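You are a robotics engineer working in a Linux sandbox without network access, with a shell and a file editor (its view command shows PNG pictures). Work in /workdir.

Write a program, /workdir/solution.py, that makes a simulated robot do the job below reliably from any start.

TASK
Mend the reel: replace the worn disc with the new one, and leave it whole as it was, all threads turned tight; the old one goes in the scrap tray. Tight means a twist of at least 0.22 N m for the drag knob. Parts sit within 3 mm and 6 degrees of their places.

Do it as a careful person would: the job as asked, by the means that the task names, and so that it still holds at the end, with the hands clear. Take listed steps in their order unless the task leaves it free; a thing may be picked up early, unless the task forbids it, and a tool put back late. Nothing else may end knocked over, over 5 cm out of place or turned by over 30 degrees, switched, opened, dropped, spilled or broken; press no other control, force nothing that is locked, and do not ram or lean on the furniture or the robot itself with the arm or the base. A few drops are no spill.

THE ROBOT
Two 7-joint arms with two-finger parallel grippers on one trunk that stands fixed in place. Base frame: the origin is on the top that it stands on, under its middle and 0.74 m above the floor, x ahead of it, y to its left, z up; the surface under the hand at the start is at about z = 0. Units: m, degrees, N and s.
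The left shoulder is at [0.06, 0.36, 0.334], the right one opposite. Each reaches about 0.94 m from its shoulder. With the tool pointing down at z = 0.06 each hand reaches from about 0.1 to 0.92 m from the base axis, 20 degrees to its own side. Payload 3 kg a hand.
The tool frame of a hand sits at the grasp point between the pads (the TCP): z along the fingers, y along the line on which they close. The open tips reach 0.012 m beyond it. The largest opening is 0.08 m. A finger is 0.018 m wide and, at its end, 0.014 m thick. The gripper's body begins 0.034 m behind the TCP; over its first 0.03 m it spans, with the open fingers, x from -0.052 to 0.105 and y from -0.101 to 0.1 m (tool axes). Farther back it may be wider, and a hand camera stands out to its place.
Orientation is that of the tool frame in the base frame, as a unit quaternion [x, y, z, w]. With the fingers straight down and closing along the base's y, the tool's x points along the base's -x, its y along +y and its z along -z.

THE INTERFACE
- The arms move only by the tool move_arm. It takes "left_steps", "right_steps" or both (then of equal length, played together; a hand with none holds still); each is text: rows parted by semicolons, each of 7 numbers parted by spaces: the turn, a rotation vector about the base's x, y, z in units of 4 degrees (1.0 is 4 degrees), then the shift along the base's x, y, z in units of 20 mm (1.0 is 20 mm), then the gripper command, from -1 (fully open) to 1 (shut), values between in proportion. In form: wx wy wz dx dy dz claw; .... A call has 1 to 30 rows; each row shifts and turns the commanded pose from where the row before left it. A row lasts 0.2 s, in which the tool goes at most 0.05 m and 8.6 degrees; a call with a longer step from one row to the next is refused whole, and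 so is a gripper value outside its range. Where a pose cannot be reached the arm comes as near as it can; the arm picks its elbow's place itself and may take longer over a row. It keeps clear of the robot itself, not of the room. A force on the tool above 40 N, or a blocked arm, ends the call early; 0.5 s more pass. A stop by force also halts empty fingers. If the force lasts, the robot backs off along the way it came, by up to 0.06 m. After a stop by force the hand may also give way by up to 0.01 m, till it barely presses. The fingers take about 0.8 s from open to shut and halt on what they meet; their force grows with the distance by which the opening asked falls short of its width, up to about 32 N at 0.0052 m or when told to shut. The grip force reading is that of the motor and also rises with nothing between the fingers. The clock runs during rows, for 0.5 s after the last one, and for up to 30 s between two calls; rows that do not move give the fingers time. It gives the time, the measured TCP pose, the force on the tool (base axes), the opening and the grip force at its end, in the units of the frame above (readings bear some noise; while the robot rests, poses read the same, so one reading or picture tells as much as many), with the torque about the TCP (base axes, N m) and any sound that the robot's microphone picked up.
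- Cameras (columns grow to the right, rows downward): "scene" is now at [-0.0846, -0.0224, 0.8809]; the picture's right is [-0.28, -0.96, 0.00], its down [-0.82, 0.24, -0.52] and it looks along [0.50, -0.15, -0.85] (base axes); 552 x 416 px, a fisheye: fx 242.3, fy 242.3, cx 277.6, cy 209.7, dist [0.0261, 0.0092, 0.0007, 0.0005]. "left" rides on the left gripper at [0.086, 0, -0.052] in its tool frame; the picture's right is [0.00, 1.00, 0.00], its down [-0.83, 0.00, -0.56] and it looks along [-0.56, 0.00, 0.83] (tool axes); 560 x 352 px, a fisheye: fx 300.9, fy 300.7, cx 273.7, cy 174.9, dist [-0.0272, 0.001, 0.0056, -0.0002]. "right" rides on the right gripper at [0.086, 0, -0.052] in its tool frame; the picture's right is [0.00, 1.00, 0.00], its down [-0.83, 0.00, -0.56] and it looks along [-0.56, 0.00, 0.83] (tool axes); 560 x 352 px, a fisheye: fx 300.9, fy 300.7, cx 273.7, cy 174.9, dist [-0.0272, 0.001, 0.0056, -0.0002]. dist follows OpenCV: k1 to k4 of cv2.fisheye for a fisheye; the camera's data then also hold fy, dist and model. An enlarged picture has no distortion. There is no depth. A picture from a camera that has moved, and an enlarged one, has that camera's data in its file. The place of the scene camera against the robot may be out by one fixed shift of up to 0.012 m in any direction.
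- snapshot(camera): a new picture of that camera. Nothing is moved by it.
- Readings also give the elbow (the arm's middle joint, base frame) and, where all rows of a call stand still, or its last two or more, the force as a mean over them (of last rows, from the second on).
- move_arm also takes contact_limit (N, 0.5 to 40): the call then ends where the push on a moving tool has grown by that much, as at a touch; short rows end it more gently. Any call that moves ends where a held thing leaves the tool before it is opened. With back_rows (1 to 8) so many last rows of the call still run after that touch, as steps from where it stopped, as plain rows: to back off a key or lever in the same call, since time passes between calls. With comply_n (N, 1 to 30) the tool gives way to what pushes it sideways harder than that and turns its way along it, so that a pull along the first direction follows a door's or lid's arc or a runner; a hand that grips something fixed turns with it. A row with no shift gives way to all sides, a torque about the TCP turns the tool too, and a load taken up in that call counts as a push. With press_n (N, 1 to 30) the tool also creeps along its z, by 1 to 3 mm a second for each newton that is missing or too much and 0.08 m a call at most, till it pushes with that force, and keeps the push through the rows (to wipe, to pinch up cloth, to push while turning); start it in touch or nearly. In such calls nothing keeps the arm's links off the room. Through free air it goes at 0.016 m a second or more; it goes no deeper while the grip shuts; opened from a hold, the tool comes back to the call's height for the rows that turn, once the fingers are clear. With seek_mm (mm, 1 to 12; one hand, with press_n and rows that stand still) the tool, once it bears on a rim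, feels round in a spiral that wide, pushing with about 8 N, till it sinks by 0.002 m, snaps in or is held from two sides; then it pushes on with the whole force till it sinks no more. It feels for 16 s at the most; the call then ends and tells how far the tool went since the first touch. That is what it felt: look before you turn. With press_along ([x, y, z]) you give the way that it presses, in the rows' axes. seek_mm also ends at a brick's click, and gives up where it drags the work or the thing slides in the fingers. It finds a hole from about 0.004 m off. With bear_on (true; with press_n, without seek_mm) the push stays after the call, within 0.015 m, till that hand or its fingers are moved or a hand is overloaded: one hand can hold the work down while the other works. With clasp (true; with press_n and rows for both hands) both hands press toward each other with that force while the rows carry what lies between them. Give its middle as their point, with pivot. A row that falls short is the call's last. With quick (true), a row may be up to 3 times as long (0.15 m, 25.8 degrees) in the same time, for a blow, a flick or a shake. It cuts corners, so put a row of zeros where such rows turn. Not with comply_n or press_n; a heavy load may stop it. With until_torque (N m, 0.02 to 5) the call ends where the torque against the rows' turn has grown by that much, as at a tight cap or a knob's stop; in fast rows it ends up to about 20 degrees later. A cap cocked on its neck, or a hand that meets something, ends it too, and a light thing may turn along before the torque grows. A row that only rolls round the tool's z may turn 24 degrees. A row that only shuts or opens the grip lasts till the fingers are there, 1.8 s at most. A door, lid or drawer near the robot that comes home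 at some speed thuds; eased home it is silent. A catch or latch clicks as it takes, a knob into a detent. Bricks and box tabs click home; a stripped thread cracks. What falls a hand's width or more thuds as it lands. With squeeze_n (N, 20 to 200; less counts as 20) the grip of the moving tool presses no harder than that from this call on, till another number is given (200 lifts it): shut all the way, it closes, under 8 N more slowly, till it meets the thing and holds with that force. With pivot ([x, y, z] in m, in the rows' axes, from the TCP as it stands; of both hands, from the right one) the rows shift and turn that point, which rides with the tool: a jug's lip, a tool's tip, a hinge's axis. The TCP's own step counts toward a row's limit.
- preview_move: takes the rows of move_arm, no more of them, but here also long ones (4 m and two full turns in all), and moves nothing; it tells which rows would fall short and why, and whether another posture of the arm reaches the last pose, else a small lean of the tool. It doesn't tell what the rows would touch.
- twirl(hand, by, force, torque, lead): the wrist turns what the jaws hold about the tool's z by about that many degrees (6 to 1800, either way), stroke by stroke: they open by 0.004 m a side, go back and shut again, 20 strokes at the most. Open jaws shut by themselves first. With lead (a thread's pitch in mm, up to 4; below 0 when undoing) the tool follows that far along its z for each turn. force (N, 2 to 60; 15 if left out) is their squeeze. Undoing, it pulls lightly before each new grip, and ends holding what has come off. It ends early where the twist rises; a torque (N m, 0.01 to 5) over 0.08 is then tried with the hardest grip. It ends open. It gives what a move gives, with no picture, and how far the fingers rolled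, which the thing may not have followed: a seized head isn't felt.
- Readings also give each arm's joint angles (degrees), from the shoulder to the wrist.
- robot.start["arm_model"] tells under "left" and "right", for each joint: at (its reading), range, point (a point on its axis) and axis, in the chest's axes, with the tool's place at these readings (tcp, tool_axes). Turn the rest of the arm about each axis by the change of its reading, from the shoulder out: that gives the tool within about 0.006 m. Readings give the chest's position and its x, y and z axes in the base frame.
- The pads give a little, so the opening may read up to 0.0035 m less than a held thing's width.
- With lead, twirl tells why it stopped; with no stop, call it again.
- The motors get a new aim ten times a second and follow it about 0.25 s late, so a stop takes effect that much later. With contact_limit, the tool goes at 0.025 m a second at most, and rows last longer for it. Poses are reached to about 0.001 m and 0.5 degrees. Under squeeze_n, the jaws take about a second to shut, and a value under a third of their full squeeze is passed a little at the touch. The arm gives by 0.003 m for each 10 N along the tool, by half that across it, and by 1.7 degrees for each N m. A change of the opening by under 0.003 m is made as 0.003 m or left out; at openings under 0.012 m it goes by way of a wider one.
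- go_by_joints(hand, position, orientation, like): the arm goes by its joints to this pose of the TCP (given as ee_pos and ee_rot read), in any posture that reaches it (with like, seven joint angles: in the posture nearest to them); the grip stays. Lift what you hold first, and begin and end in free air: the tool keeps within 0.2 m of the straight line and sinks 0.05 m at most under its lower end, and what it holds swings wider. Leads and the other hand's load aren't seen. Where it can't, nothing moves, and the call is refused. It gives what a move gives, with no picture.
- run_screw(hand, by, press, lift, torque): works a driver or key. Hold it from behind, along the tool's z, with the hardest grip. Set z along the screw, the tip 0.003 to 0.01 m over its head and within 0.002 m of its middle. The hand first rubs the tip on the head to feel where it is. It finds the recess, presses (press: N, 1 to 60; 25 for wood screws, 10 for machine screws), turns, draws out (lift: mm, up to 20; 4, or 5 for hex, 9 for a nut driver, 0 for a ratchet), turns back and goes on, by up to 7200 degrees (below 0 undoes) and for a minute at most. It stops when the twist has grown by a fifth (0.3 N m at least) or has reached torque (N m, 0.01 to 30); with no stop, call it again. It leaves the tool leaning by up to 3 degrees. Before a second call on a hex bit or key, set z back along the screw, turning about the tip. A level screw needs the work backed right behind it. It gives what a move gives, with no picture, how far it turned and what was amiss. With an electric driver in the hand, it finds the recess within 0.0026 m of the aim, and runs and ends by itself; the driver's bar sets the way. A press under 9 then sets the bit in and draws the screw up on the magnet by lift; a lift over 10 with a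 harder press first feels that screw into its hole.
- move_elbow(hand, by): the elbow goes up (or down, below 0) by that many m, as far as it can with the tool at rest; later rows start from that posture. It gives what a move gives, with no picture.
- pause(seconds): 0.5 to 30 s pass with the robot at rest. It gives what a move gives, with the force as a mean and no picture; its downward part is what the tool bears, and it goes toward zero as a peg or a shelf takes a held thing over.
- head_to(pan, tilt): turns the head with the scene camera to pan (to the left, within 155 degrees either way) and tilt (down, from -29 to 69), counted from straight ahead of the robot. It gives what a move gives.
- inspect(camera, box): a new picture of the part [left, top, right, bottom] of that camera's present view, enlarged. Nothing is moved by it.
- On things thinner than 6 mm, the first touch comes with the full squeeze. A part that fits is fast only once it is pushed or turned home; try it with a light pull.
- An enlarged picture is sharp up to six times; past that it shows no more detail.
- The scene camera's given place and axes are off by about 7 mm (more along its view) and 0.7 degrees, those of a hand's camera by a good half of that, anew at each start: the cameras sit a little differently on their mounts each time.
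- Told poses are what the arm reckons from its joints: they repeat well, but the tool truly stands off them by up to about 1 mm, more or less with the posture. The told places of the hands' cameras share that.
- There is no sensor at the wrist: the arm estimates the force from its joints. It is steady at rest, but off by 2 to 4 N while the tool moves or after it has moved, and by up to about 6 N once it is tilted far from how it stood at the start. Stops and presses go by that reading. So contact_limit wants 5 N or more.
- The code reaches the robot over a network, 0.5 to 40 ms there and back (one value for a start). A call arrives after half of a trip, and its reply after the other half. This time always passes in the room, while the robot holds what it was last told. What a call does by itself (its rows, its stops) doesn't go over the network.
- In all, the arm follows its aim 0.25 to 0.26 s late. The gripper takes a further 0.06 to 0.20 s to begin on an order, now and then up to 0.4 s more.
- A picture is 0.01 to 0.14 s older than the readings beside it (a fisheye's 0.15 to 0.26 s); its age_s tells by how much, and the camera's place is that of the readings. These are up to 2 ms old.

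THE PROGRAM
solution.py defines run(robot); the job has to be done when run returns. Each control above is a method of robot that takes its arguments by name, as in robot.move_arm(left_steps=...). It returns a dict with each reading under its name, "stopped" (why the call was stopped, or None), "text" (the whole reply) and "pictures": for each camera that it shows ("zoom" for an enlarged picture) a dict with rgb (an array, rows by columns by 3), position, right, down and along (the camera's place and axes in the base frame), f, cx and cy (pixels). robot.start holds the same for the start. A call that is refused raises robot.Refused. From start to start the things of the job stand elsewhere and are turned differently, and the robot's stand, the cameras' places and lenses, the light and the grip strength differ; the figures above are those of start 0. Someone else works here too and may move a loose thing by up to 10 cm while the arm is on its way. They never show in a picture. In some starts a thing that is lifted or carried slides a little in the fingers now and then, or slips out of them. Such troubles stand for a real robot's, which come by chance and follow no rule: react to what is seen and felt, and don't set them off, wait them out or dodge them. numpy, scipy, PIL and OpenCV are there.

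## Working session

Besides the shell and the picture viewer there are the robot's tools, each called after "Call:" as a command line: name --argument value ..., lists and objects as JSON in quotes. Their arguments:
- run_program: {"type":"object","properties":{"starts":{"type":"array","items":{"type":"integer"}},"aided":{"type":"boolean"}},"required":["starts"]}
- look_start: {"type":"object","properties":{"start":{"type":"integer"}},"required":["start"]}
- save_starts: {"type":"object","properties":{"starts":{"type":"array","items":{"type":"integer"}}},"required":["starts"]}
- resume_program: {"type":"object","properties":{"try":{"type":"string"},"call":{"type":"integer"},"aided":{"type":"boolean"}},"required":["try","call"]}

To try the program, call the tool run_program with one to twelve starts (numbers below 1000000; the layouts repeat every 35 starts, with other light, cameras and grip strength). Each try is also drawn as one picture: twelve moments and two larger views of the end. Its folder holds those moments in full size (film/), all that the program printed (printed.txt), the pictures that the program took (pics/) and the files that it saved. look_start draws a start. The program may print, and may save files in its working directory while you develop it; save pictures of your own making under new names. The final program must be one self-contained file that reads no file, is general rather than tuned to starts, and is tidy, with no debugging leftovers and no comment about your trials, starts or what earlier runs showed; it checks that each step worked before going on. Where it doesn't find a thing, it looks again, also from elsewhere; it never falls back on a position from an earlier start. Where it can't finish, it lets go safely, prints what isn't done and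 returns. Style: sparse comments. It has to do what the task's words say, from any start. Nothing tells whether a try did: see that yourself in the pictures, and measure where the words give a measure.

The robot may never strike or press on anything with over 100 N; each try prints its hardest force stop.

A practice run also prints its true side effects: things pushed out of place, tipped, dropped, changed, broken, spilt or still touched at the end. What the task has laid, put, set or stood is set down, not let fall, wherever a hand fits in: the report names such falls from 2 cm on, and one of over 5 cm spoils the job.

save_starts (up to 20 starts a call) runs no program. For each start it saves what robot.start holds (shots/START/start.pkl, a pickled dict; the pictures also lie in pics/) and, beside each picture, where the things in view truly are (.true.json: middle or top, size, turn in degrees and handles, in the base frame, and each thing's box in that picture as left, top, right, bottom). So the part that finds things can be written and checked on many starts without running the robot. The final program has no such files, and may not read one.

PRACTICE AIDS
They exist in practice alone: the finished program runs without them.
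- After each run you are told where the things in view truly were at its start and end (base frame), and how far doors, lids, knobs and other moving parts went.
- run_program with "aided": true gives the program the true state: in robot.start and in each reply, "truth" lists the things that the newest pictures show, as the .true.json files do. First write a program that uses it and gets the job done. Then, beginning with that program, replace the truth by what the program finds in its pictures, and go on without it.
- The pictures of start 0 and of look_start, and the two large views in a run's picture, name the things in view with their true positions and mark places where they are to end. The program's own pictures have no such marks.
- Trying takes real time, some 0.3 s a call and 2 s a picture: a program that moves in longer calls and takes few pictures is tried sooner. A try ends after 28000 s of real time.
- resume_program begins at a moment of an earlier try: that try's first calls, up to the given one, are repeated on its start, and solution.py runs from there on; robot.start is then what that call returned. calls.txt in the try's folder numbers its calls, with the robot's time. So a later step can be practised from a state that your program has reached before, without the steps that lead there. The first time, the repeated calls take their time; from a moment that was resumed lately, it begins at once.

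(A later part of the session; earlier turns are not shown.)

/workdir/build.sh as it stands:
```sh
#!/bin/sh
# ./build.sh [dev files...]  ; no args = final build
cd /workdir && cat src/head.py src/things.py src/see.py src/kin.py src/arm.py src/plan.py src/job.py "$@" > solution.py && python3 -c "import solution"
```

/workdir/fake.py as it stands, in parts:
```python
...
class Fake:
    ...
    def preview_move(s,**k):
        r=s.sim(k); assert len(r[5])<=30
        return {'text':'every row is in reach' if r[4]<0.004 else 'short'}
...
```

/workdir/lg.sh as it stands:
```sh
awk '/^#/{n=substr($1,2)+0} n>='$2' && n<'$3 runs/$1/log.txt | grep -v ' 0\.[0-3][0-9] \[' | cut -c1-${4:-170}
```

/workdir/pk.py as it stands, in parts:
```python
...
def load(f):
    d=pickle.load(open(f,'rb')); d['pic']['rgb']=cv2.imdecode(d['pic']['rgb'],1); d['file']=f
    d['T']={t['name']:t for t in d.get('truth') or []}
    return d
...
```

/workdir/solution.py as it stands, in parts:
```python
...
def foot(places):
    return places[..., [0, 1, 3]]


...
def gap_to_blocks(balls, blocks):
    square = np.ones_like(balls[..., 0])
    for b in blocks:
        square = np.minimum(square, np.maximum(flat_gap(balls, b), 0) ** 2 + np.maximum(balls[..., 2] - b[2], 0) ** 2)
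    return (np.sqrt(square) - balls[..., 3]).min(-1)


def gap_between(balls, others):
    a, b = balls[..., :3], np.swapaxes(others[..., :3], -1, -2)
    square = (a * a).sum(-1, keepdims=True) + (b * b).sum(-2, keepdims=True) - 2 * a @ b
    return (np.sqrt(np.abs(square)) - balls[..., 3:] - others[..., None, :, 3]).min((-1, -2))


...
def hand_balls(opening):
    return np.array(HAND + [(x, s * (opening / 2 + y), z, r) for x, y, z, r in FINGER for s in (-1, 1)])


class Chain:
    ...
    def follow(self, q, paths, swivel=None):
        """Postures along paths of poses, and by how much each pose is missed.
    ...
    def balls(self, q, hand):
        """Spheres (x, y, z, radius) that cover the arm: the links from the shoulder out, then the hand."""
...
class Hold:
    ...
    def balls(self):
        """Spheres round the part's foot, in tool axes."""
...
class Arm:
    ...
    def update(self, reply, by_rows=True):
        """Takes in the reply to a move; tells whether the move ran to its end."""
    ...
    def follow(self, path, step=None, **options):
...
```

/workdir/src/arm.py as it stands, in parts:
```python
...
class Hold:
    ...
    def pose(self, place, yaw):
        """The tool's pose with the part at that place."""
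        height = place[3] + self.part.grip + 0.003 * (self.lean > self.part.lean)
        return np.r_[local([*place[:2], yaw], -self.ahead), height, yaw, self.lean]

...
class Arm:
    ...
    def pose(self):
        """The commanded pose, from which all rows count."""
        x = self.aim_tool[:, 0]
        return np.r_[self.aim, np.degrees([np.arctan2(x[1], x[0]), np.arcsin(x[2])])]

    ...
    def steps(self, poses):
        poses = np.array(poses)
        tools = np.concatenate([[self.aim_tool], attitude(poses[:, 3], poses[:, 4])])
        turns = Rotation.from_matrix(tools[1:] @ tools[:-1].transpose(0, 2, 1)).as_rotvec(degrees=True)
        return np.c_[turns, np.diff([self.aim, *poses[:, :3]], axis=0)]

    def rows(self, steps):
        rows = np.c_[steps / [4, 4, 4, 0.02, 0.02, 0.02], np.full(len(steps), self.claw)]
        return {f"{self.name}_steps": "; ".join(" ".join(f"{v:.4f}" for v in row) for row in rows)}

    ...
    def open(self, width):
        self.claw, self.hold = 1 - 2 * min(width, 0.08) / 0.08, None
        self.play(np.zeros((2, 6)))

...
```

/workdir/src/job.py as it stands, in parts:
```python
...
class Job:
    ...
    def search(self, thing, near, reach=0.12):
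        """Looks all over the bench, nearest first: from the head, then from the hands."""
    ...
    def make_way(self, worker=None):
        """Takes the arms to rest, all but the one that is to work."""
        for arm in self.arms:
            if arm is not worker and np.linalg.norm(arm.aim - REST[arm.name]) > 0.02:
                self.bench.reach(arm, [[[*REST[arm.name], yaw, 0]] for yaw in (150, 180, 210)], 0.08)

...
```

```bash
cd /workdir && cat src/kin.py; sh lg.sh 021_start83 154 160 170; sh lg.sh 021_start80 170 222 150 | grep -v preview | head -40
```

```text
# The arms

FOREARM = [(0.35, 0, 0.065), (0.28, 0, 0.065), (0.22, 0.01, 0.065), (0.15, 0.06, 0.05), (0.08, 0.08, 0.05),
           (0, 0.075, 0.06), (0, 0, 0.062)]
HAND = ([(0, 0, z, 0.05) for z in (-0.225, -0.18, -0.14)]
        + [(0, y, -0.13, 0.032) for y in (-0.06, 0.06)]
        + [(0, y, -0.082, 0.031) for y in np.linspace(-0.074, 0.074, 5)]
        + [(0, y, -0.053, 0.021) for y in np.linspace(-0.083, 0.083, 9)]
        + [(0.088, y, -0.06, 0.02) for y in (-0.008, 0.008)] + [(0.055, 0, -0.078, 0.012)]
        + [(-0.04, y, z, 0.016) for y in (-0.007, 0.007) for z in (-0.056, -0.07)])
FINGER = [(0, 0.017, -0.026, 0.012), (0, 0.011, -0.011, 0.011), (0, 0.006, 0.003, 0.0105)]
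UPPER_ARM, WRIST, LINKS = 6, 13, 16
EASY_POSTURE = np.radians([50, 25, 0, 105, 0, 50, -45])
SHOULDER = {"left": (0.06, 0.36), "right": (0.06, -0.36)}
REST = {"left": (0.34, 0.52, 0.44), "right": (0.28, -0.58, 0.44)}
SLIDE = 0.009  # how far a part may have slid down in the fingers


def hand_balls(opening):
    return np.array(HAND + [(x, s * (opening / 2 + y), z, r) for x, y, z, r in FINGER for s in (-1, 1)])


class Chain:
    """Kinematics of one arm, for many postures at once."""

    def __init__(self, model, chest):
        self.at = np.radians(model["at"])
        self.low, self.high = np.radians(model["range"]).T
        self.point = np.array(model["point"]) + chest
        self.axis = np.array(model["axis"])
        self.tcp = np.array(model["tcp"]) + chest
        self.tool = np.array(model["tool_axes"]).T

    def forward(self, q):
        turns = rotation((q - self.at)[..., None] * self.axis)
        frame, point = np.eye(3), np.broadcast_to(self.point[0], q.shape[:-1] + (3,))
        points, axes = [], []
        for i, link in enumerate(np.diff([*self.point, self.tcp], axis=0)):
            frame = frame @ turns[..., i, :, :]
            points.append(point)
            axes.append(frame @ self.axis[i])
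            point = point + frame @ link
        return np.stack(points, -2), np.stack(axes, -2), point, frame @ self.tool

    def follow(self, q, paths, swivel=None):
        """Postures along paths of poses, and by how much each pose is missed.

        Without a swivel (the slope of the elbow's axis) the joints move as little as they can, as under rows.
        """
        q = np.broadcast_to(q, (len(paths), 7))
        weight = 0.3 * (swivel is not None)
        low = np.where((np.arange(7) == 5) & (weight > 0), 0.1, self.low)
        postures, misses = [], []
        for poses in paths.transpose(1, 0, 2):
            aim = attitude(poses[:, 3], poses[:, 4])
            for _ in range(4):
                points, axes, tcp, tool = self.forward(q)
                twist = np.cross(tool, aim, axis=1).sum(2) / 2
                slope = np.cross(axes, axes[:, 3:4])[..., 2:] * (np.arange(7) < 3)[:, None]
                error = np.c_[poses[:, :3] - tcp, 0.3 * twist, weight * ((swivel if weight else 0) - axes[:, 3, 2])]
                jac = np.concatenate([np.cross(axes, tcp[:, None] - points), 0.3 * axes, weight * slope], 2)
                for _ in range(2):
                    gram = jac.transpose(0, 2, 1) @ jac + 1e-4 * np.eye(7)
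                    step = (jac @ np.linalg.solve(gram, error[..., None]))[..., 0]
                    jac[((q <= low) & (step < 0)) | ((q >= self.high) & (step > 0))] = 0
                q = np.clip(q + np.clip(step, -0.5, 0.5), low, self.high)
            postures.append(q)
            misses.append(np.linalg.norm(error[:, :6], axis=1))
        return np.stack(postures, 1), np.stack(misses, 1)

    def balls(self, q, hand):
        """Spheres (x, y, z, radius) that cover the arm: the links from the shoulder out, then the hand."""
        points, axes, tcp, tool = self.forward(q)
        p, a = np.moveaxis(points, -2, 0), np.moveaxis(axes, -2, 0)
        fore, side = a[4] * self.axis[0, 2], a[5] * self.axis[0, 2]
        links = [(p[1] + s * a[1], 0.065) for s in (-0.065, 0, 0.065)]
        links += [(p[1] + s * (p[2] - p[1]), 0.065) for s in (0.3, 0.55, 0.8)]
        links += [(p[3] + s * a[3], 0.07) for s in (-0.05, 0.05)]
        links += [(p[4] - s * fore + t * side, r) for s, t, r in FOREARM]
        links += [((p[4] + tcp - 0.207 * tool[..., 2]) / 2, 0.06)]
        links = np.stack([np.concatenate([c, np.full_like(c[..., :1], r)], -1) for c, r in links], -2)
        return np.concatenate([links, carried(hand, tcp, tool)], -2).astype(np.float32)


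#154 mo r 2r t345 [0.3188 -0.1961 0.1457] [-89.1 35] F[0.3 -1.1 1.2] Tz-0.19 o0.0579 g0.0 
#156 mo r 8r t350 [0.3206 -0.1951 0.1456] [-89.1 35] F[0.0 -1.2 0.2] Tz-0.21 o0.0579 g0.1 
>> see p0157 right worn disc 0.64 [0.3206 -0.2027 0.028] [91.0 0.0 0.0] err [0.6 -2.7 0.0] 0.4s
>> see p0157 right worn disc 0.70 [0.3207 -0.1991 0.0135] [91.0 0.0 0.0] err [0.7 0.9 -14.5] 0.3s
>> see p0157 right worn disc 0.69 [0.32 -0.202 0.0226] [88.0 -6.0 4.0] err [-0.0 -2.0 -5.4] 0.3s
#158 mo r 30r contact=8 t357 [0.3209 -0.1951 0.0432] [-89.1 35] F[0.7 -1.2 1.5] Tz-0.07 o0.0579 g0.0 stopped in row 29 (right hand): TOUCH
>> MISHAP the fingers don't get down round the worn disc
#159 mo r 9r contact=12 t360 [0.3203 -0.195 0.0785] [-89.2 35] F[-0.2 -0.6 0.0] Tz-0.29 o0.0579 g0.1 
#170 mo r* 9r t360 [0.2288 -0.0589 0.2609] [135.3 35] F[1.6 1.4 -2.3] Tz0.08 o0.053 g32.8 
      TRUTH worn disc [0.226, -0.057, 0.251] y-45.0 t0
#171 go r*  t363 [0.1496 0.0748 0.1453] [174.2 35] F[4.7 2.1 -1.8] Tz0.34 o0.053 g33.1 
      TRUTH worn disc [0.145, 0.075, 0.135] y-6.0 t0
      TRUTH worn disc [0.146, 0.074, 0.136] y-6.0 t0
#178 mo r* 2r t367 [0.1499 0.0744 0.1456] [174.1 35] F[4.5 2.2 -1.9] Tz0.32 o0.053 g32.7 
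#179 go r*  t370 [0.0879 0.1191 0.1452] [-176.0 35] F[2.9 1.7 -2.2] Tz0.24 o0.053 g32.8 
      TRUTH worn disc [0.084, 0.118, 0.135] y4.0 t0
#186 mo r* 9r t377 [0.178 0.1492 0.1452] [-175.9 17] F[1.7 0.6 -0.5] Tz-0.04 o0.053 g33.4 
      TRUTH worn disc [0.177, 0.149, 0.134] y4.0 t18
#187 go r*  t380 [0.2694 -0.0631 0.3436] [-156.3 17] F[1.9 3.0 -2.7] Tz0.02 o0.053 g33.0 
      TRUTH worn disc [0.269, -0.064, 0.333] y23.0 t18
      TRUTH worn disc [0.269, -0.064, 0.332] y23.0 t18
      TRUTH worn disc [0.269, -0.064, 0.332] y24.0 t18
#194 mo r* 7r t385 [0.2666 -0.0919 0.3951] [-155.7 17] F[3.0 1.4 -0.9] Tz0.04 o0.053 g32.5 
      TRUTH worn disc [0.266, -0.093, 0.384] y24.0 t18
#195 go_by_joints {'hand': 'right', 'position': [0.2694, -0.0631, 0.3436], 'orientation': [-0.2914796921161745, 0.9515 REFUSED it found no way there; 
#201 mo r* 2r t389 [0.2666 -0.0917 0.3949] [-155.7 17] F[2.9 1.3 -0.9] Tz0.05 o0.053 g33.4 
#202 go r*  t391 [0.2532 0.0737 0.3953] [-165.9 19] F[1.3 1.2 -1.1] Tz0.04 o0.053 g33.1 
      TRUTH worn disc [0.252, 0.073, 0.384] y14.0 t16
      TRUTH worn disc [0.252, 0.072, 0.384] y14.0 t16
#209 mo r* 2r t397 [0.2532 0.0734 0.3954] [-165.9 19] F[1.4 1.2 -1.1] Tz0.08 o0.053 g33.1 
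#210 go r*  t399 [0.2651 0.0823 0.3954] [154.1 24] F[1.6 1.9 -1.0] Tz0.15 o0.053 g32.6 
      TRUTH worn disc [0.263, 0.082, 0.384] y-26.0 t11
      TRUTH worn disc [0.263, 0.083, 0.384] y-26.0 t11
>> MISHAP the right arm finds no clear way
#217 mo r* 30r t412 [0.4979 -0.1474 0.3564] [135.0 35] F[1.9 2.0 -1.1] Tz0.18 o0.053 g33.2 
      TRUTH worn disc [0.495, -0.145, 0.346] y-45.0 t0
#218 mo r* 22r t417 [0.6038 -0.1115 0.0641] [135.0 35] F[2.5 2.6 -0.5] Tz0.48 o0.053 g32.7 
      TRUTH worn disc [0.601, -0.109, 0.054] y-45.0 t0
#219 mo r* 30r contact=6 t423 [0.604 -0.1119 0.0153] [134.9 35] F[3.8 2.3 0.8] Tz0.27 o0.053 g32.9 stopped in row 27 (right hand): TOUCH
      TRUTH worn disc [0.601, -0.109, 0.005] y-45.0 t0
#220 mo r 2r t424 [0.604 -0.1119 0.0153] [135.1 35] F[3.4 2.8 -0.1] Tz0.24 o0.058 g0.2 
#221 mo r 11r contact=12 t426 [0.6041 -0.1115 0.0644] [134.9 35] F[2.8 1.6 -2.0] Tz0.09 o0.058 g0.0 
>> see p0222 right worn disc 0.80 [0.6016 -0.1088 0.0] [495.0 0.0 0.0] err [0.6 0.2 0.0] 0.2s
>> see p0222 right worn disc 0.81 [0.6036 -0.1103 -0.0033] [486.0 -7.0 -11.0] err [2.6 -1.3 -3.3] 0.1s
```

```bash
cd /workdir && cat > probe2.py <<'E'

import pickle,re
def run(robot):
    job=Job(robot); job.make_way()
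    rnd=np.random.default_rng(int(abs(robot.start['pictures']['scene']['position'][0])*1e6)); out=[]
    for k in range(260):
        arm=job.arms[k%2]; s=1 if k%2==0 else -1
        yaw=arm.pose[3]+rnd.uniform(-150,150); lean=rnd.choice([0,35])
        a=np.array([0.42,rnd.uniform(-.15,.15),rnd.uniform(.15,.35),yaw,lean])
        b=np.array([rnd.uniform(-.05,.12),-s*rnd.uniform(-.25,.4),rnd.choice([.02,.02,.12,.3]),yaw,lean])
        lo,hi=0,1; rec=None
        for it in range(2):
            poses=np.r_[np.linspace(arm.pose,a,7)[1:],np.linspace(a,a+lo*(b-a),9)[1:],np.linspace(a+lo*(b-a),a+hi*(b-a),17)[1:]]
            try: t=robot.preview_move(**arm.rows(arm.steps(poses)))['text']
            except robot.Refused as e: break
            m=re.search(r'\(row (\d+): ([^;]*);',t)
            rec=dict(arm=arm.name,poses=poses,text=t,row=m and int(m[1])-1,why=m and m[2],it=it)
            if not m or rec['row']<14 or 'meet' not in m[2]: break
            lo,hi=(rec['row']-14.3)/16,(rec['row']-12.7)/16
        if rec: out.append(rec)
    pickle.dump(dict(out=out,readings={k:v for k,v in job.readings.items() if k!='pictures'}),open('probe.pkl','wb'))
    print(Counter((r['arm'],r['why']) for r in out).most_common(8))
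E
./build.sh probe2.py
```

```text
(no output)
```

Call:
run_program --starts '[0,1,2]' --aided true

```text
start 0: the program ran to its end; ended at 28 s after 453 calls; force stops 0; side effects: none; picture: runs/022_start0/film.png
truly, at the start (base frame, m): new disc middle [0.069, -0.168, 0.005], turned -173.0 degrees; line spool middle [0.22, -0.15, 0.058], turned -90.0 degrees; reel crank middle [0.22, -0.15, 0.091], turned -90.0 degrees; brass collar middle [0.22, -0.15, 0.092], turned -90.0 degrees; drag knob middle [0.22, -0.15, 0.109], turned -90.0 degrees; scrap top [0.102, 0.154, 0.004], turned -78.0 degrees; leaflet middle [0.465, -0.166, 0.133], turned -95.0 degrees
truly, at the end (base frame, m): new disc middle [0.069, -0.168, 0.005], turned -173.0 degrees; line spool middle [0.22, -0.15, 0.058], turned -90.0 degrees; reel crank middle [0.22, -0.15, 0.091], turned -90.0 degrees; brass collar middle [0.22, -0.15, 0.092], turned -90.0 degrees; drag knob middle [0.22, -0.15, 0.109], turned -90.0 degrees; scrap top [0.102, 0.154, 0.004], turned -78.0 degrees
[(('right', "the arm would meet the robot's body"), 65), (('left', "the arm would meet the robot's body"), 53), (('left', 'the arm would meet the other arm'), 34), (('left', None), 29), (('right', 'the arm would meet the other arm'), 28), (('right', None), 26), (('left', 'joint 4 at its end (1 is at the shoulder)'), 9), (('right', 'joint 4 at its end (1 is at the shoulder)'), 6)]

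start 1: the program ran to its end; ended at 24 s after 445 calls; force stops 0; side effects: none; picture: runs/022_start1/film.png
truly, at the start (base frame, m): new disc middle [0.301, -0.385, 0.005], turned 143.0 degrees; line spool middle [0.32, -0.2, 0.058], turned -90.0 degrees; reel crank middle [0.32, -0.2, 0.091], turned -90.0 degrees; brass collar middle [0.32, -0.2, 0.092], turned -90.0 degrees; drag knob middle [0.32, -0.2, 0.109], turned -90.0 degrees; scrap top [0.214, -0.006, 0.004], turned -91.0 degrees; leaflet middle [0.579, -0.105, 0.133], turned -95.0 degrees
truly, at the end (base frame, m): new disc middle [0.301, -0.385, 0.005], turned 143.0 degrees; line spool middle [0.32, -0.2, 0.058], turned -90.0 degrees; reel crank middle [0.32, -0.2, 0.091], turned -90.0 degrees; brass collar middle [0.32, -0.2, 0.092], turned -90.0 degrees; drag knob middle [0.32, -0.2, 0.109], turned -90.0 degrees; scrap top [0.214, -0.006, 0.004], turned -91.0 degrees
[(('right', "the arm would meet the robot's body"), 67), (('left', "the arm would meet the robot's body"), 53), (('left', 'the arm would meet the other arm'), 34), (('right', None), 33), (('left', None), 26), (('right', 'the arm would meet the other arm'), 19), (('left', 'joint 4 at its end (1 is at the shoulder)'), 9), (('right', 'joint 4 at its end (1 is at the shoulder)'), 5)]

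start 2: the program ran to its end; ended at 30 s after 441 calls; force stops 0; side effects: none; picture: runs/022_start2/film.png
truly, at the start (base frame, m): new disc middle [0.462, -0.243, 0.005], turned 115.0 degrees; line spool middle [0.297, -0.127, 0.058], turned -45.0 degrees; reel crank middle [0.297, -0.127, 0.091], turned -45.0 degrees; brass collar middle [0.297, -0.127, 0.092], turned -45.0 degrees; drag knob middle [0.297, -0.127, 0.109], turned -45.0 degrees; scrap top [0.144, 0.111, 0.004], turned -49.0 degrees; leaflet middle [0.5, -0.01, 0.133], turned -38.0 degrees
truly, at the end (base frame, m): new disc middle [0.462, -0.243, 0.005], turned 115.0 degrees; line spool middle [0.297, -0.127, 0.058], turned -45.0 degrees; reel crank middle [0.297, -0.127, 0.091], turned -45.0 degrees; brass collar middle [0.297, -0.127, 0.092], turned -45.0 degrees; drag knob middle [0.297, -0.127, 0.109], turned -45.0 degrees; scrap top [0.144, 0.111, 0.004], turned -49.0 degrees
[(('left', "the arm would meet the robot's body"), 60), (('right', "the arm would meet the robot's body"), 57), (('right', None), 30), (('right', 'the arm would meet the other arm'), 28), (('left', 'the arm would meet the other arm'), 28), (('left', None), 24), (('right', 'joint 4 at its end (1 is at the shoulder)'), 11), (('left', 'joint 4 at its end (1 is at the shoulder)'), 9)]
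```

```bash
cd /workdir && cat > t_p2.py <<'E'
import pickle,numpy as np,re,sys
import solution as S
from collections import defaultdict
def data():
  for st in (0,1,2):
    d=pickle.load(open(f'runs/022_start{st}/probe.pkl','rb'))
    class R: start=pickle.load(open(f'shots/{st}/start.pkl','rb'))
    job=S.Job(R); job.readings.update(d['readings'])
    for name in ('left','right'):
        arm=getattr(job,name); other=job.right if name=='left' else job.left
        recs=[r for r in d['out'] if r['arm']==name and (r['why'] is None or (r['it']==1 and 'meet' in r['why'] and r['row']>=14))]
        q,miss=arm.chain.follow(arm.joints,np.array([r['poses'] for r in recs]))
        for r,qq,m in zip(recs,q,miss):
            if m[(r['row'] or 29)]<.003: yield job,arm,other,r,qq
if __name__=='__main__':
  G=defaultdict(list); T=set()
  def kind(i): return 'up' if i<6 else 'elb' if i<8 else 'fore' if i<13 else 'wrist' if i<16 else 'flange' if i<21 else 'body' if i<35 else 'cam' if i<38 else 'box' if i<42 else 'fing'
  for job,arm,other,r,q in data():
    if not r['why']: continue
    T.add(re.sub(r'-?[\d.]+','N',r['text'].split('degrees;')[-1]))
    b=arm.chain.balls(q[r['row']],S.hand_balls(.08)); ob=other.chain.balls(other.joints,S.hand_balls(.08))
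    g={'mast':S.gap_to_blocks(b[:,None],job.bench.mast[:1]),'mfoot':S.gap_to_blocks(b[:,None],job.bench.mast[1:]),'ofoot0':S.gap_to_blocks(b[:,None],other.foot[:1]),'ofoot1':S.gap_to_blocks(b[:,None],other.foot[1:]),
       'oarm':S.gap_between(b[:,None],ob),'own':np.where(np.arange(len(b))>10,S.gap_to_blocks(b[:,None],arm.foot),1)}
    k=min(g,key=lambda k:g[k].min()); i=g[k].argmin()
    G[r['why'][19:],k,kind(i)].append(round(1000*float(g[k][i])))
  for k in sorted(G): print(k,len(G[k]),np.percentile(G[k],[0,10,50,90,100]).round())
  print(T)
E
python3 t_p2.py
```

```text
('the other arm', 'mast', 'fore') 71 [-65. -65. -30.   2.  18.]
('the other arm', 'mast', 'wrist') 4 [-58. -46. -18.  -6.  -1.]
('the other arm', 'oarm', 'body') 20 [-11.  -7.  -1.   9.  14.]
('the other arm', 'oarm', 'box') 1 [-5. -5. -5. -5. -5.]
('the other arm', 'oarm', 'cam') 11 [-10.  -7.  -1.   7.  12.]
('the other arm', 'oarm', 'flange') 38 [-23. -13.   2.  14.  18.]
('the other arm', 'oarm', 'wrist') 17 [-33. -30.  -7.  10.  17.]
('the other arm', 'ofoot0', 'body') 3 [2. 2. 3. 3. 3.]
('the other arm', 'ofoot0', 'cam') 4 [-7. -6. -2.  3.  5.]
('the other arm', 'ofoot0', 'flange') 2 [1. 1. 2. 4. 4.]
("the robot's body", 'mast', 'body') 20 [-31. -26. -15.  -2.   2.]
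("the robot's body", 'mast', 'cam') 17 [-20. -20. -20.  12.  51.]
("the robot's body", 'mast', 'fing') 1 [4. 4. 4. 4. 4.]
("the robot's body", 'mast', 'flange') 28 [-50. -50. -42.  -6.  -2.]
("the robot's body", 'mast', 'fore') 72 [-65. -65. -50.  -7.  21.]
("the robot's body", 'mast', 'wrist') 114 [-62. -60. -50. -16.  25.]
("the robot's body", 'mfoot', 'body') 2 [-2. -2.  0.  2.  3.]
("the robot's body", 'mfoot', 'fing') 12 [-4. -3.  0.  4.  4.]
("the robot's body", 'oarm', 'flange') 9 [-7.  0. 17. 23. 25.]
("the robot's body", 'oarm', 'wrist') 18 [-7.  1.  8. 14. 16.]
("the robot's body", 'ofoot0', 'body') 1 [11. 11. 11. 11. 11.]
("the robot's body", 'ofoot0', 'cam') 4 [ 6. 10. 22. 28. 29.]
("the robot's body", 'ofoot1', 'body') 17 [19. 22. 26. 29. 30.]
("the robot's body", 'ofoot1', 'box') 2 [22. 22. 22. 23. 23.]
("the robot's body", 'ofoot1', 'cam') 8 [ 3.  3. 14. 20. 21.]
("the robot's body", 'ofoot1', 'fing') 1 [29. 29. 29. 29. 29.]
("the robot's body", 'own', 'body') 8 [ 9. 18. 36. 62. 73.]
("the robot's body", 'own', 'cam') 7 [17. 18. 23. 54. 59.]
("the robot's body", 'own', 'flange') 3 [24. 26. 35. 41. 42.]
("the robot's body", 'own', 'fore') 1 [12. 12. 12. 12. 12.]
("the robot's body", 'own', 'wrist') 2 [23. 25. 32. 38. 40.]
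{' no clear posture reaches the last pose from here; it does with the tool turned by [N, N, N] degrees about the base axes)', ' another posture of the arm reaches the last pose)', ' no clear posture reaches the last pose from here)'}
```

```bash
cd /workdir && cat > t_p3.py <<'E'
from t_p2 import *
G=defaultdict(list); D=[]
def kind(i): return 'up' if i<6 else 'elb' if i<8 else 'fore' if i<13 else 'wrist' if i<16 else 'flange' if i<21 else 'body' if i<35 else 'cam' if i<38 else 'box' if i<42 else 'fing'
for job,arm,other,r,q in data():
    B=arm.chain.balls(q,S.hand_balls(.08)); ob=other.chain.balls(other.joints,S.hand_balls(.08))
    D.append((arm.name,r['why'],B[13:(r['row'] if r['why'] else 29)+1],ob))
    if not r['why']: continue
    b=B[r['row']]
    g={'mfoot':S.gap_to_blocks(b[:,None],job.bench.mast[1:]),'ofoot':S.gap_to_blocks(b[:,None],other.foot),'own':np.where(np.arange(len(b))>10,S.gap_to_blocks(b[:,None],arm.foot),1)}
    if 'other' in r['why']: g={'ofoot':g['ofoot'],**{f'o{j}':S.gap_between(b[:,None],ob[j:j+1]) for j in range(16)}}
    k=min(g,key=lambda k:g[k].min()); i=g[k].argmin()
    G[r['why'][19:],k,kind(i)].append((round(1000*float(g[k][i])),*(1000*b[i,:3]*[1,1 if arm.name=='right' else -1,1])))
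pickle.dump(D,open('tmp/probeD.pkl','wb'))
for k in sorted(G):
    a=np.array(G[k]); print(k,len(a),np.percentile(a[:,0],[0,10,50,90,100]).round(),'at',np.median(a[:,1:],0).round())
E
python3 t_p3.py
```

```text
('the other arm', 'o0', 'body') 14 [-11.  -7.  -1.   8.  12.] at [105. 236. 347.]
('the other arm', 'o0', 'box') 1 [2. 2. 2. 2. 2.] at [ 80. 223. 339.]
('the other arm', 'o0', 'cam') 4 [-10.  -9.  -4.  -1.  -1.] at [101. 258. 359.]
('the other arm', 'o0', 'fing') 2 [-8. -6.  2.  9. 11.] at [ 89. 243. 302.]
('the other arm', 'o0', 'flange') 31 [-23. -12.   1.  10.  15.] at [106. 224. 332.]
('the other arm', 'o0', 'wrist') 11 [-28. -20.  -6.   9.  16.] at [ 87. 194. 349.]
('the other arm', 'o1', 'body') 2 [-3. -3. -2. -1. -1.] at [135. 326. 333.]
('the other arm', 'o1', 'box') 1 [-5. -5. -5. -5. -5.] at [131. 334. 346.]
('the other arm', 'o2', 'body') 21 [-3. -1. 14. 25. 29.] at [131. 216. 350.]
('the other arm', 'o2', 'box') 7 [ 7.  8. 10. 20. 21.] at [136. 227. 335.]
('the other arm', 'o2', 'cam') 13 [-7. -6.  7. 15. 17.] at [133. 246. 354.]
('the other arm', 'o2', 'flange') 32 [-14.  -2.   8.  19.  22.] at [159. 208. 328.]
('the other arm', 'o2', 'wrist') 21 [-33. -27.   5.  13.  25.] at [132. 194. 350.]
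('the other arm', 'ofoot', 'body') 4 [2. 2. 3. 4. 4.] at [108. 304. 185.]
('the other arm', 'ofoot', 'cam') 5 [-17. -13.  -2.   3.   5.] at [103. 296. 169.]
('the other arm', 'ofoot', 'flange') 2 [1. 1. 2. 4. 4.] at [139. 281. 255.]
("the robot's body", 'mfoot', 'body') 20 [ -2.   1.  18.  62. 102.] at [58. 23. 82.]
("the robot's body", 'mfoot', 'box') 17 [ -3.   9.  42. 102. 131.] at [ 62. -35.  99.]
("the robot's body", 'mfoot', 'cam') 9 [15. 20. 26. 36. 42.] at [ 38. -12.  96.]
("the robot's body", 'mfoot', 'fing') 135 [ -4.   1.  36.  90. 222.] at [57. -0. 77.]
("the robot's body", 'ofoot', 'body') 56 [  9.  23.  27.  98. 181.] at [110. 251. 149.]
("the robot's body", 'ofoot', 'box') 7 [ 22.  23.  26. 200. 220.] at [121. 261. 153.]
("the robot's body", 'ofoot', 'cam') 44 [ -5.  10.  22. 133. 212.] at [101. 257. 166.]
("the robot's body", 'ofoot', 'fing') 2 [28. 28. 28. 29. 29.] at [164. 321. 141.]
("the robot's body", 'ofoot', 'flange') 4 [ 23.  24.  27.  99. 130.] at [113. 241. 191.]
("the robot's body", 'ofoot', 'fore') 9 [183. 210. 237. 264. 270.] at [200.  90. 476.]
("the robot's body", 'ofoot', 'wrist') 5 [ 59.  63. 133. 196. 198.] at [203. 173. 364.]
("the robot's body", 'own', 'body') 12 [  9.  22.  52. 147. 205.] at [  68. -230.  341.]
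("the robot's body", 'own', 'cam') 16 [ 17.  20.  92. 187. 214.] at [  55. -202.  358.]
("the robot's body", 'own', 'flange') 5 [24. 28. 37. 45. 47.] at [ 113. -230.  310.]
("the robot's body", 'own', 'fore') 2 [12. 20. 51. 82. 90.] at [  46. -230.  377.]
("the robot's body", 'own', 'wrist') 4 [ 23.  28.  68. 200. 245.] at [  96. -183.  361.]
```

```bash
cd /workdir && sh lg.sh 021_start80 261 263 170; sh lg.sh 021_start80 280 286 170; sh lg.sh 021_start70 180 182 170;  sh lg.sh 021_start51 213 215 170; sh lg.sh 021_start78 196 198 170; cat fake.py | head -80
```

```text
#261 mo l 3r squeeze=30 t523 [0.3229 -0.1882 0.0164] [134.6 35] F[0.1 2.6 1.0] Tz0.22 o0.0515 g32.9 
      TRUTH new disc [0.32, -0.185, 0.005] y179.0 t0
#262 mo l* 11r contact=12 t524 [0.3223 -0.1887 0.0353] [134.6 35] F[0.4 0.2 -1.1] Tz-0.33 o0.0305 g0.0 stopped in row 4 (left hand): the held thing left the tool
>> MISHAP the new disc left the fingers
#280 mo l 30r t555 [0.4385 0.1161 0.3731] [134.6 35] F[0.6 2.3 1.1] Tz0.15 o0.067 g0.1 
#281 mo l 21r t559 [0.3225 -0.1892 0.0652] [134.6 35] F[1.6 0.7 1.0] Tz0.11 o0.067 g0.0 
>> see p0282 left new disc 0.73 [0.3205 -0.1855 0.0] [45.0 0.0 0.0] err [0.5 -0.5 0.0] 0.9s
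>> see p0282 left new disc 0.72 [0.3204 -0.1852 0.0005] [46.0 2.0 -2.0] err [0.4 -0.2 0.5] 0.4s
#283 mo l 15r contact=8 t563 [0.3237 -0.1885 0.0164] [134.7 35] F[-0.1 0.9 2.4] Tz0.19 o0.067 g0.0 
      TRUTH new disc [0.343, -0.232, 0.005] y-179.0 t0
#284 mo l 3r squeeze=30 t565 [0.3238 -0.1885 0.0164] [134.7 35] F[-0.1 0.8 2.4] Tz0.19 o0.0 g25.8 
>> MISHAP the fingers have missed the new disc
#285 mo l 2r t566 [0.3238 -0.1885 0.0164] [134.7 35] F[-0.2 0.7 2.4] Tz0.18 o0.012 g0.0 
#180 mo r 3r squeeze=30 t394 [0.2201 -0.1472 0.0439] [-89.2 35] F[-2.1 0.8 0.9] Tz0.09 o0.0528 g29.3 
#181 mo r* 22r contact=12 t395 [0.2204 -0.1476 0.0649] [-89.1 35] F[-3.0 -1.1 1.7] Tz0.05 o0.0099 g9.9 stopped in row 5 (right hand): the held thing left the tool
      TRUTH worn disc [0.22, -0.15, 0.033] y-91.0 t0
>> MISHAP the worn disc left the fingers
#213 mo l* 30r contact=6 t456 [0.2298 -0.0598 0.0757] [134.6 35] F[0.3 -1.0 -0.4] Tz0.21 o0.0529 g24.0 
      TRUTH new disc [0.226, -0.056, 0.065] y-72.0 t0
#214 mo l* 22r contact=6 t458 [0.23 -0.0599 0.0542] [134.7 35] F[-0.4 0.6 -0.1] Tz0.26 o0.0263 g0.1 stopped in row 11 (left hand): the held thing left the tool
      TRUTH new disc [0.227, -0.056, 0.033] y-67.0 t0
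>> MISHAP the new disc left the fingers
#197 mo l* 30r t469 [0.5024 -0.1889 0.1165] [161.4 -0] F[2.8 -1.9 0.1] Tz-0.03 o0.0 g20.9 stopped in row 5 (left hand): the held thing left the tool
      TRUTH line spool [0.515, -0.194, 0.02] y54.0 t0
>> MISHAP the spool left the fingers
# kinematic stand-in for the robot, to test the planning offline
import pickle, json, sys, time, os, numpy as np
from scipy.spatial.transform import Rotation
sys.path.insert(0,'/workdir')
import solution as S
LAY=list(json.load(open('/workdir/layouts.json')).values()) if isinstance(json.load(open('/workdir/layouts.json')),dict) else json.load(open('/workdir/layouts.json'))
SOLID=[S.block(0,0,1,radius=0.05)]+[S.block(0.02,y,1,(0.04,0),0.075) for y in (-.36,.36)]
def shuffle(T,seed):
    rng=np.random.default_rng(seed); reel=np.array(LAY[rng.integers(20)]['reel'])
    def pick(k):
        l=LAY[rng.integers(20)]; d=S.local([0,0,-l['reel'][2]],*(np.array(l[k][:2])-l['reel'][:2]))+rng.normal(0,0.008,2)
        return np.r_[S.local(reel,*d),l[k][2]-l['reel'][2]+reel[2]]
    while True:
        d,t,l=pick('disc'),pick('tray'),pick('leaf'); lb=S.block(*l[:2],1,(0.21,0.0965),0,l[2])
        if min(S.flat_gap(d,b) for b in SOLID+[lb])>0.055 and min(S.flat_gap(t,b) for b in SOLID+[lb])>0.07 and d[0]>0.02 and t[0]>0: break
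    for k,v in (('new disc',d),('scrap',t),('leaflet',l),('line spool',reel),('reel crank',reel),('drag knob',reel)):
        T[k]=dict(name=k,centre=[*v[:2],0],yaw=v[2])
class Fake:
    class Refused(Exception): pass
    def __init__(s,n):
        seed=int(n); n=seed%20
        s.start=pickle.load(open(f'/workdir/shots/{n}/start.pkl','rb')); T={}
        for c in ['scene','left','right']:
            for o in json.load(open(f'/workdir/shots/{n}/pics/000_{c}.true.json'))['things']: T.setdefault(o['name'],o)
        if seed>=20: shuffle(T,seed)
        s.start['truth']=list(T.values()); s.st={k:v for k,v in s.start.items() if k not in('pictures','truth')}; s.st['text']=''
        s.C={h:S.Chain(s.start['arm_model'][h],np.array(s.start['chest position'])) for h in ('left','right')}
    def sim(s,k):
        h='left' if 'left_steps' in k else 'right'
        rows=np.array([[float(v) for v in r.split()] for r in k[h+'_steps'].split(';')])
        p=np.array(s.st[h+'_ee_pos']); R=Rotation.from_quat(s.st[h+'_ee_rot']); P=[]
        for r in rows:
            n=int(max(np.linalg.norm(r[:3])/2,np.linalg.norm(r[3:6])/1))+1
            for i in range(n):
                p=p+r[3:6]*0.02/n; R=Rotation.from_rotvec(r[:3]*4/n,degrees=True)*R; x=R.as_matrix()[:,0]
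                P.append([*p,np.degrees(np.arctan2(x[1],x[0])),np.degrees(np.arcsin(x[2]))])
        Q,m=s.C[h].follow(np.radians(s.st[h+'_joint angles']),np.array(P)[None])
        return h,p,R,Q[0,-1],m.max(),rows
    def move_arm(s,**k):
        h,p,R,q,m,rows=s.sim(k)
        assert len(rows)<=30 and np.linalg.norm(rows[:,3:6],axis=1).max()<2.5
        s.st.update({h+'_ee_pos':p.round(4).tolist(),h+'_ee_rot':R.as_quat().tolist(),h+'_joint angles':np.degrees(q).tolist()}); s.st['time_s']+=0.2*len(rows)+0.5
        c=rows[-1,6]; s.st[h+'_opening']=s.width if c>0.9 else (1-c)*0.04; s.st[h+'_gripper_force']=30*(c>0.9)
        if c>0.9 and len(k)==1: s.carry+=np.linalg.norm(rows[:,3:6],axis=1).sum()*0.02; s.top=max(s.top,(p[2]+0.02*(np.cumsum(rows[:,5])-rows[:,5].sum())).max())
        return dict(s.st)
    def preview_move(s,**k):
        r=s.sim(k); assert len(r[5])<=30
        return {'text':'every row is in reach' if r[4]<0.004 else 'short'}
    def go_by_joints(s,hand,position,orientation,like):
        s.st.update({hand+'_ee_pos':np.round(position,4).tolist(),hand+'_ee_rot':orientation,hand+'_joint angles':like}); s.st['time_s']+=3; s.nj+=1; s.njl+=s.st[hand+'_gripper_force']>10
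        return dict(s.st)
    nj=njl=carry=top=0
    def head_to(s,**k): return dict(s.st)
    def inspect(s,**k): return {'text':''}
    snapshot=inspect


from solution import hook
def draw(B,f):
    import cv2
    X,Y=np.meshgrid(np.arange(0.7,-0.12,-0.0025),np.arange(0.5,-0.6,-0.0025),indexing='ij'); P=np.stack([X,Y],-1)
    im=np.full(X.shape+(3,),230,np.uint8); px=lambda b:(int((0.5-b[1])/0.0025),int((0.7-b[0])/0.0025))
    for b in sorted(B.blocks()+B.trunk,key=lambda b:b[2]):
        im[S.flat_gap(P,b)<=0.001]=(200-min(b[2],0.3)*600,100,min(b[2],0.3)*800)
    for w in WAYS:
        for a,b in zip(w,w[1:]): cv2.line(im,px(a),px(b),(0,0,255) if max(a[2],b[2])>0.2 else (0,140,0),1)
    cv2.putText(im,n,(5,20),0,0.7,(0,0,0),2); cv2.imwrite(f,im)
WAYS=[]
@hook(S.Arm,'follow')
def _(orig,s,path,*a,**k):
    if s.hold: WAYS.append(np.array(path))
    return orig(s,path,*a,**k)
@hook(S.Job,'scrap')
def _(orig,s,p):
    orig(s,p); draw(s.bench,'map.png'); WAYS.clear()
@hook(S.Bench,'rank')
def _(orig,s,arm,goals,*a):
    r=orig(s,arm,goals,*a)
    if len(goals)>100: S.Log.it.note('RANK',len(goals),*[f'{g[0,[0,1,3]].round(2).tolist()} {c:.2f}+{st:.2f}' for g,_,c,st in r[:5]])
    return r
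```

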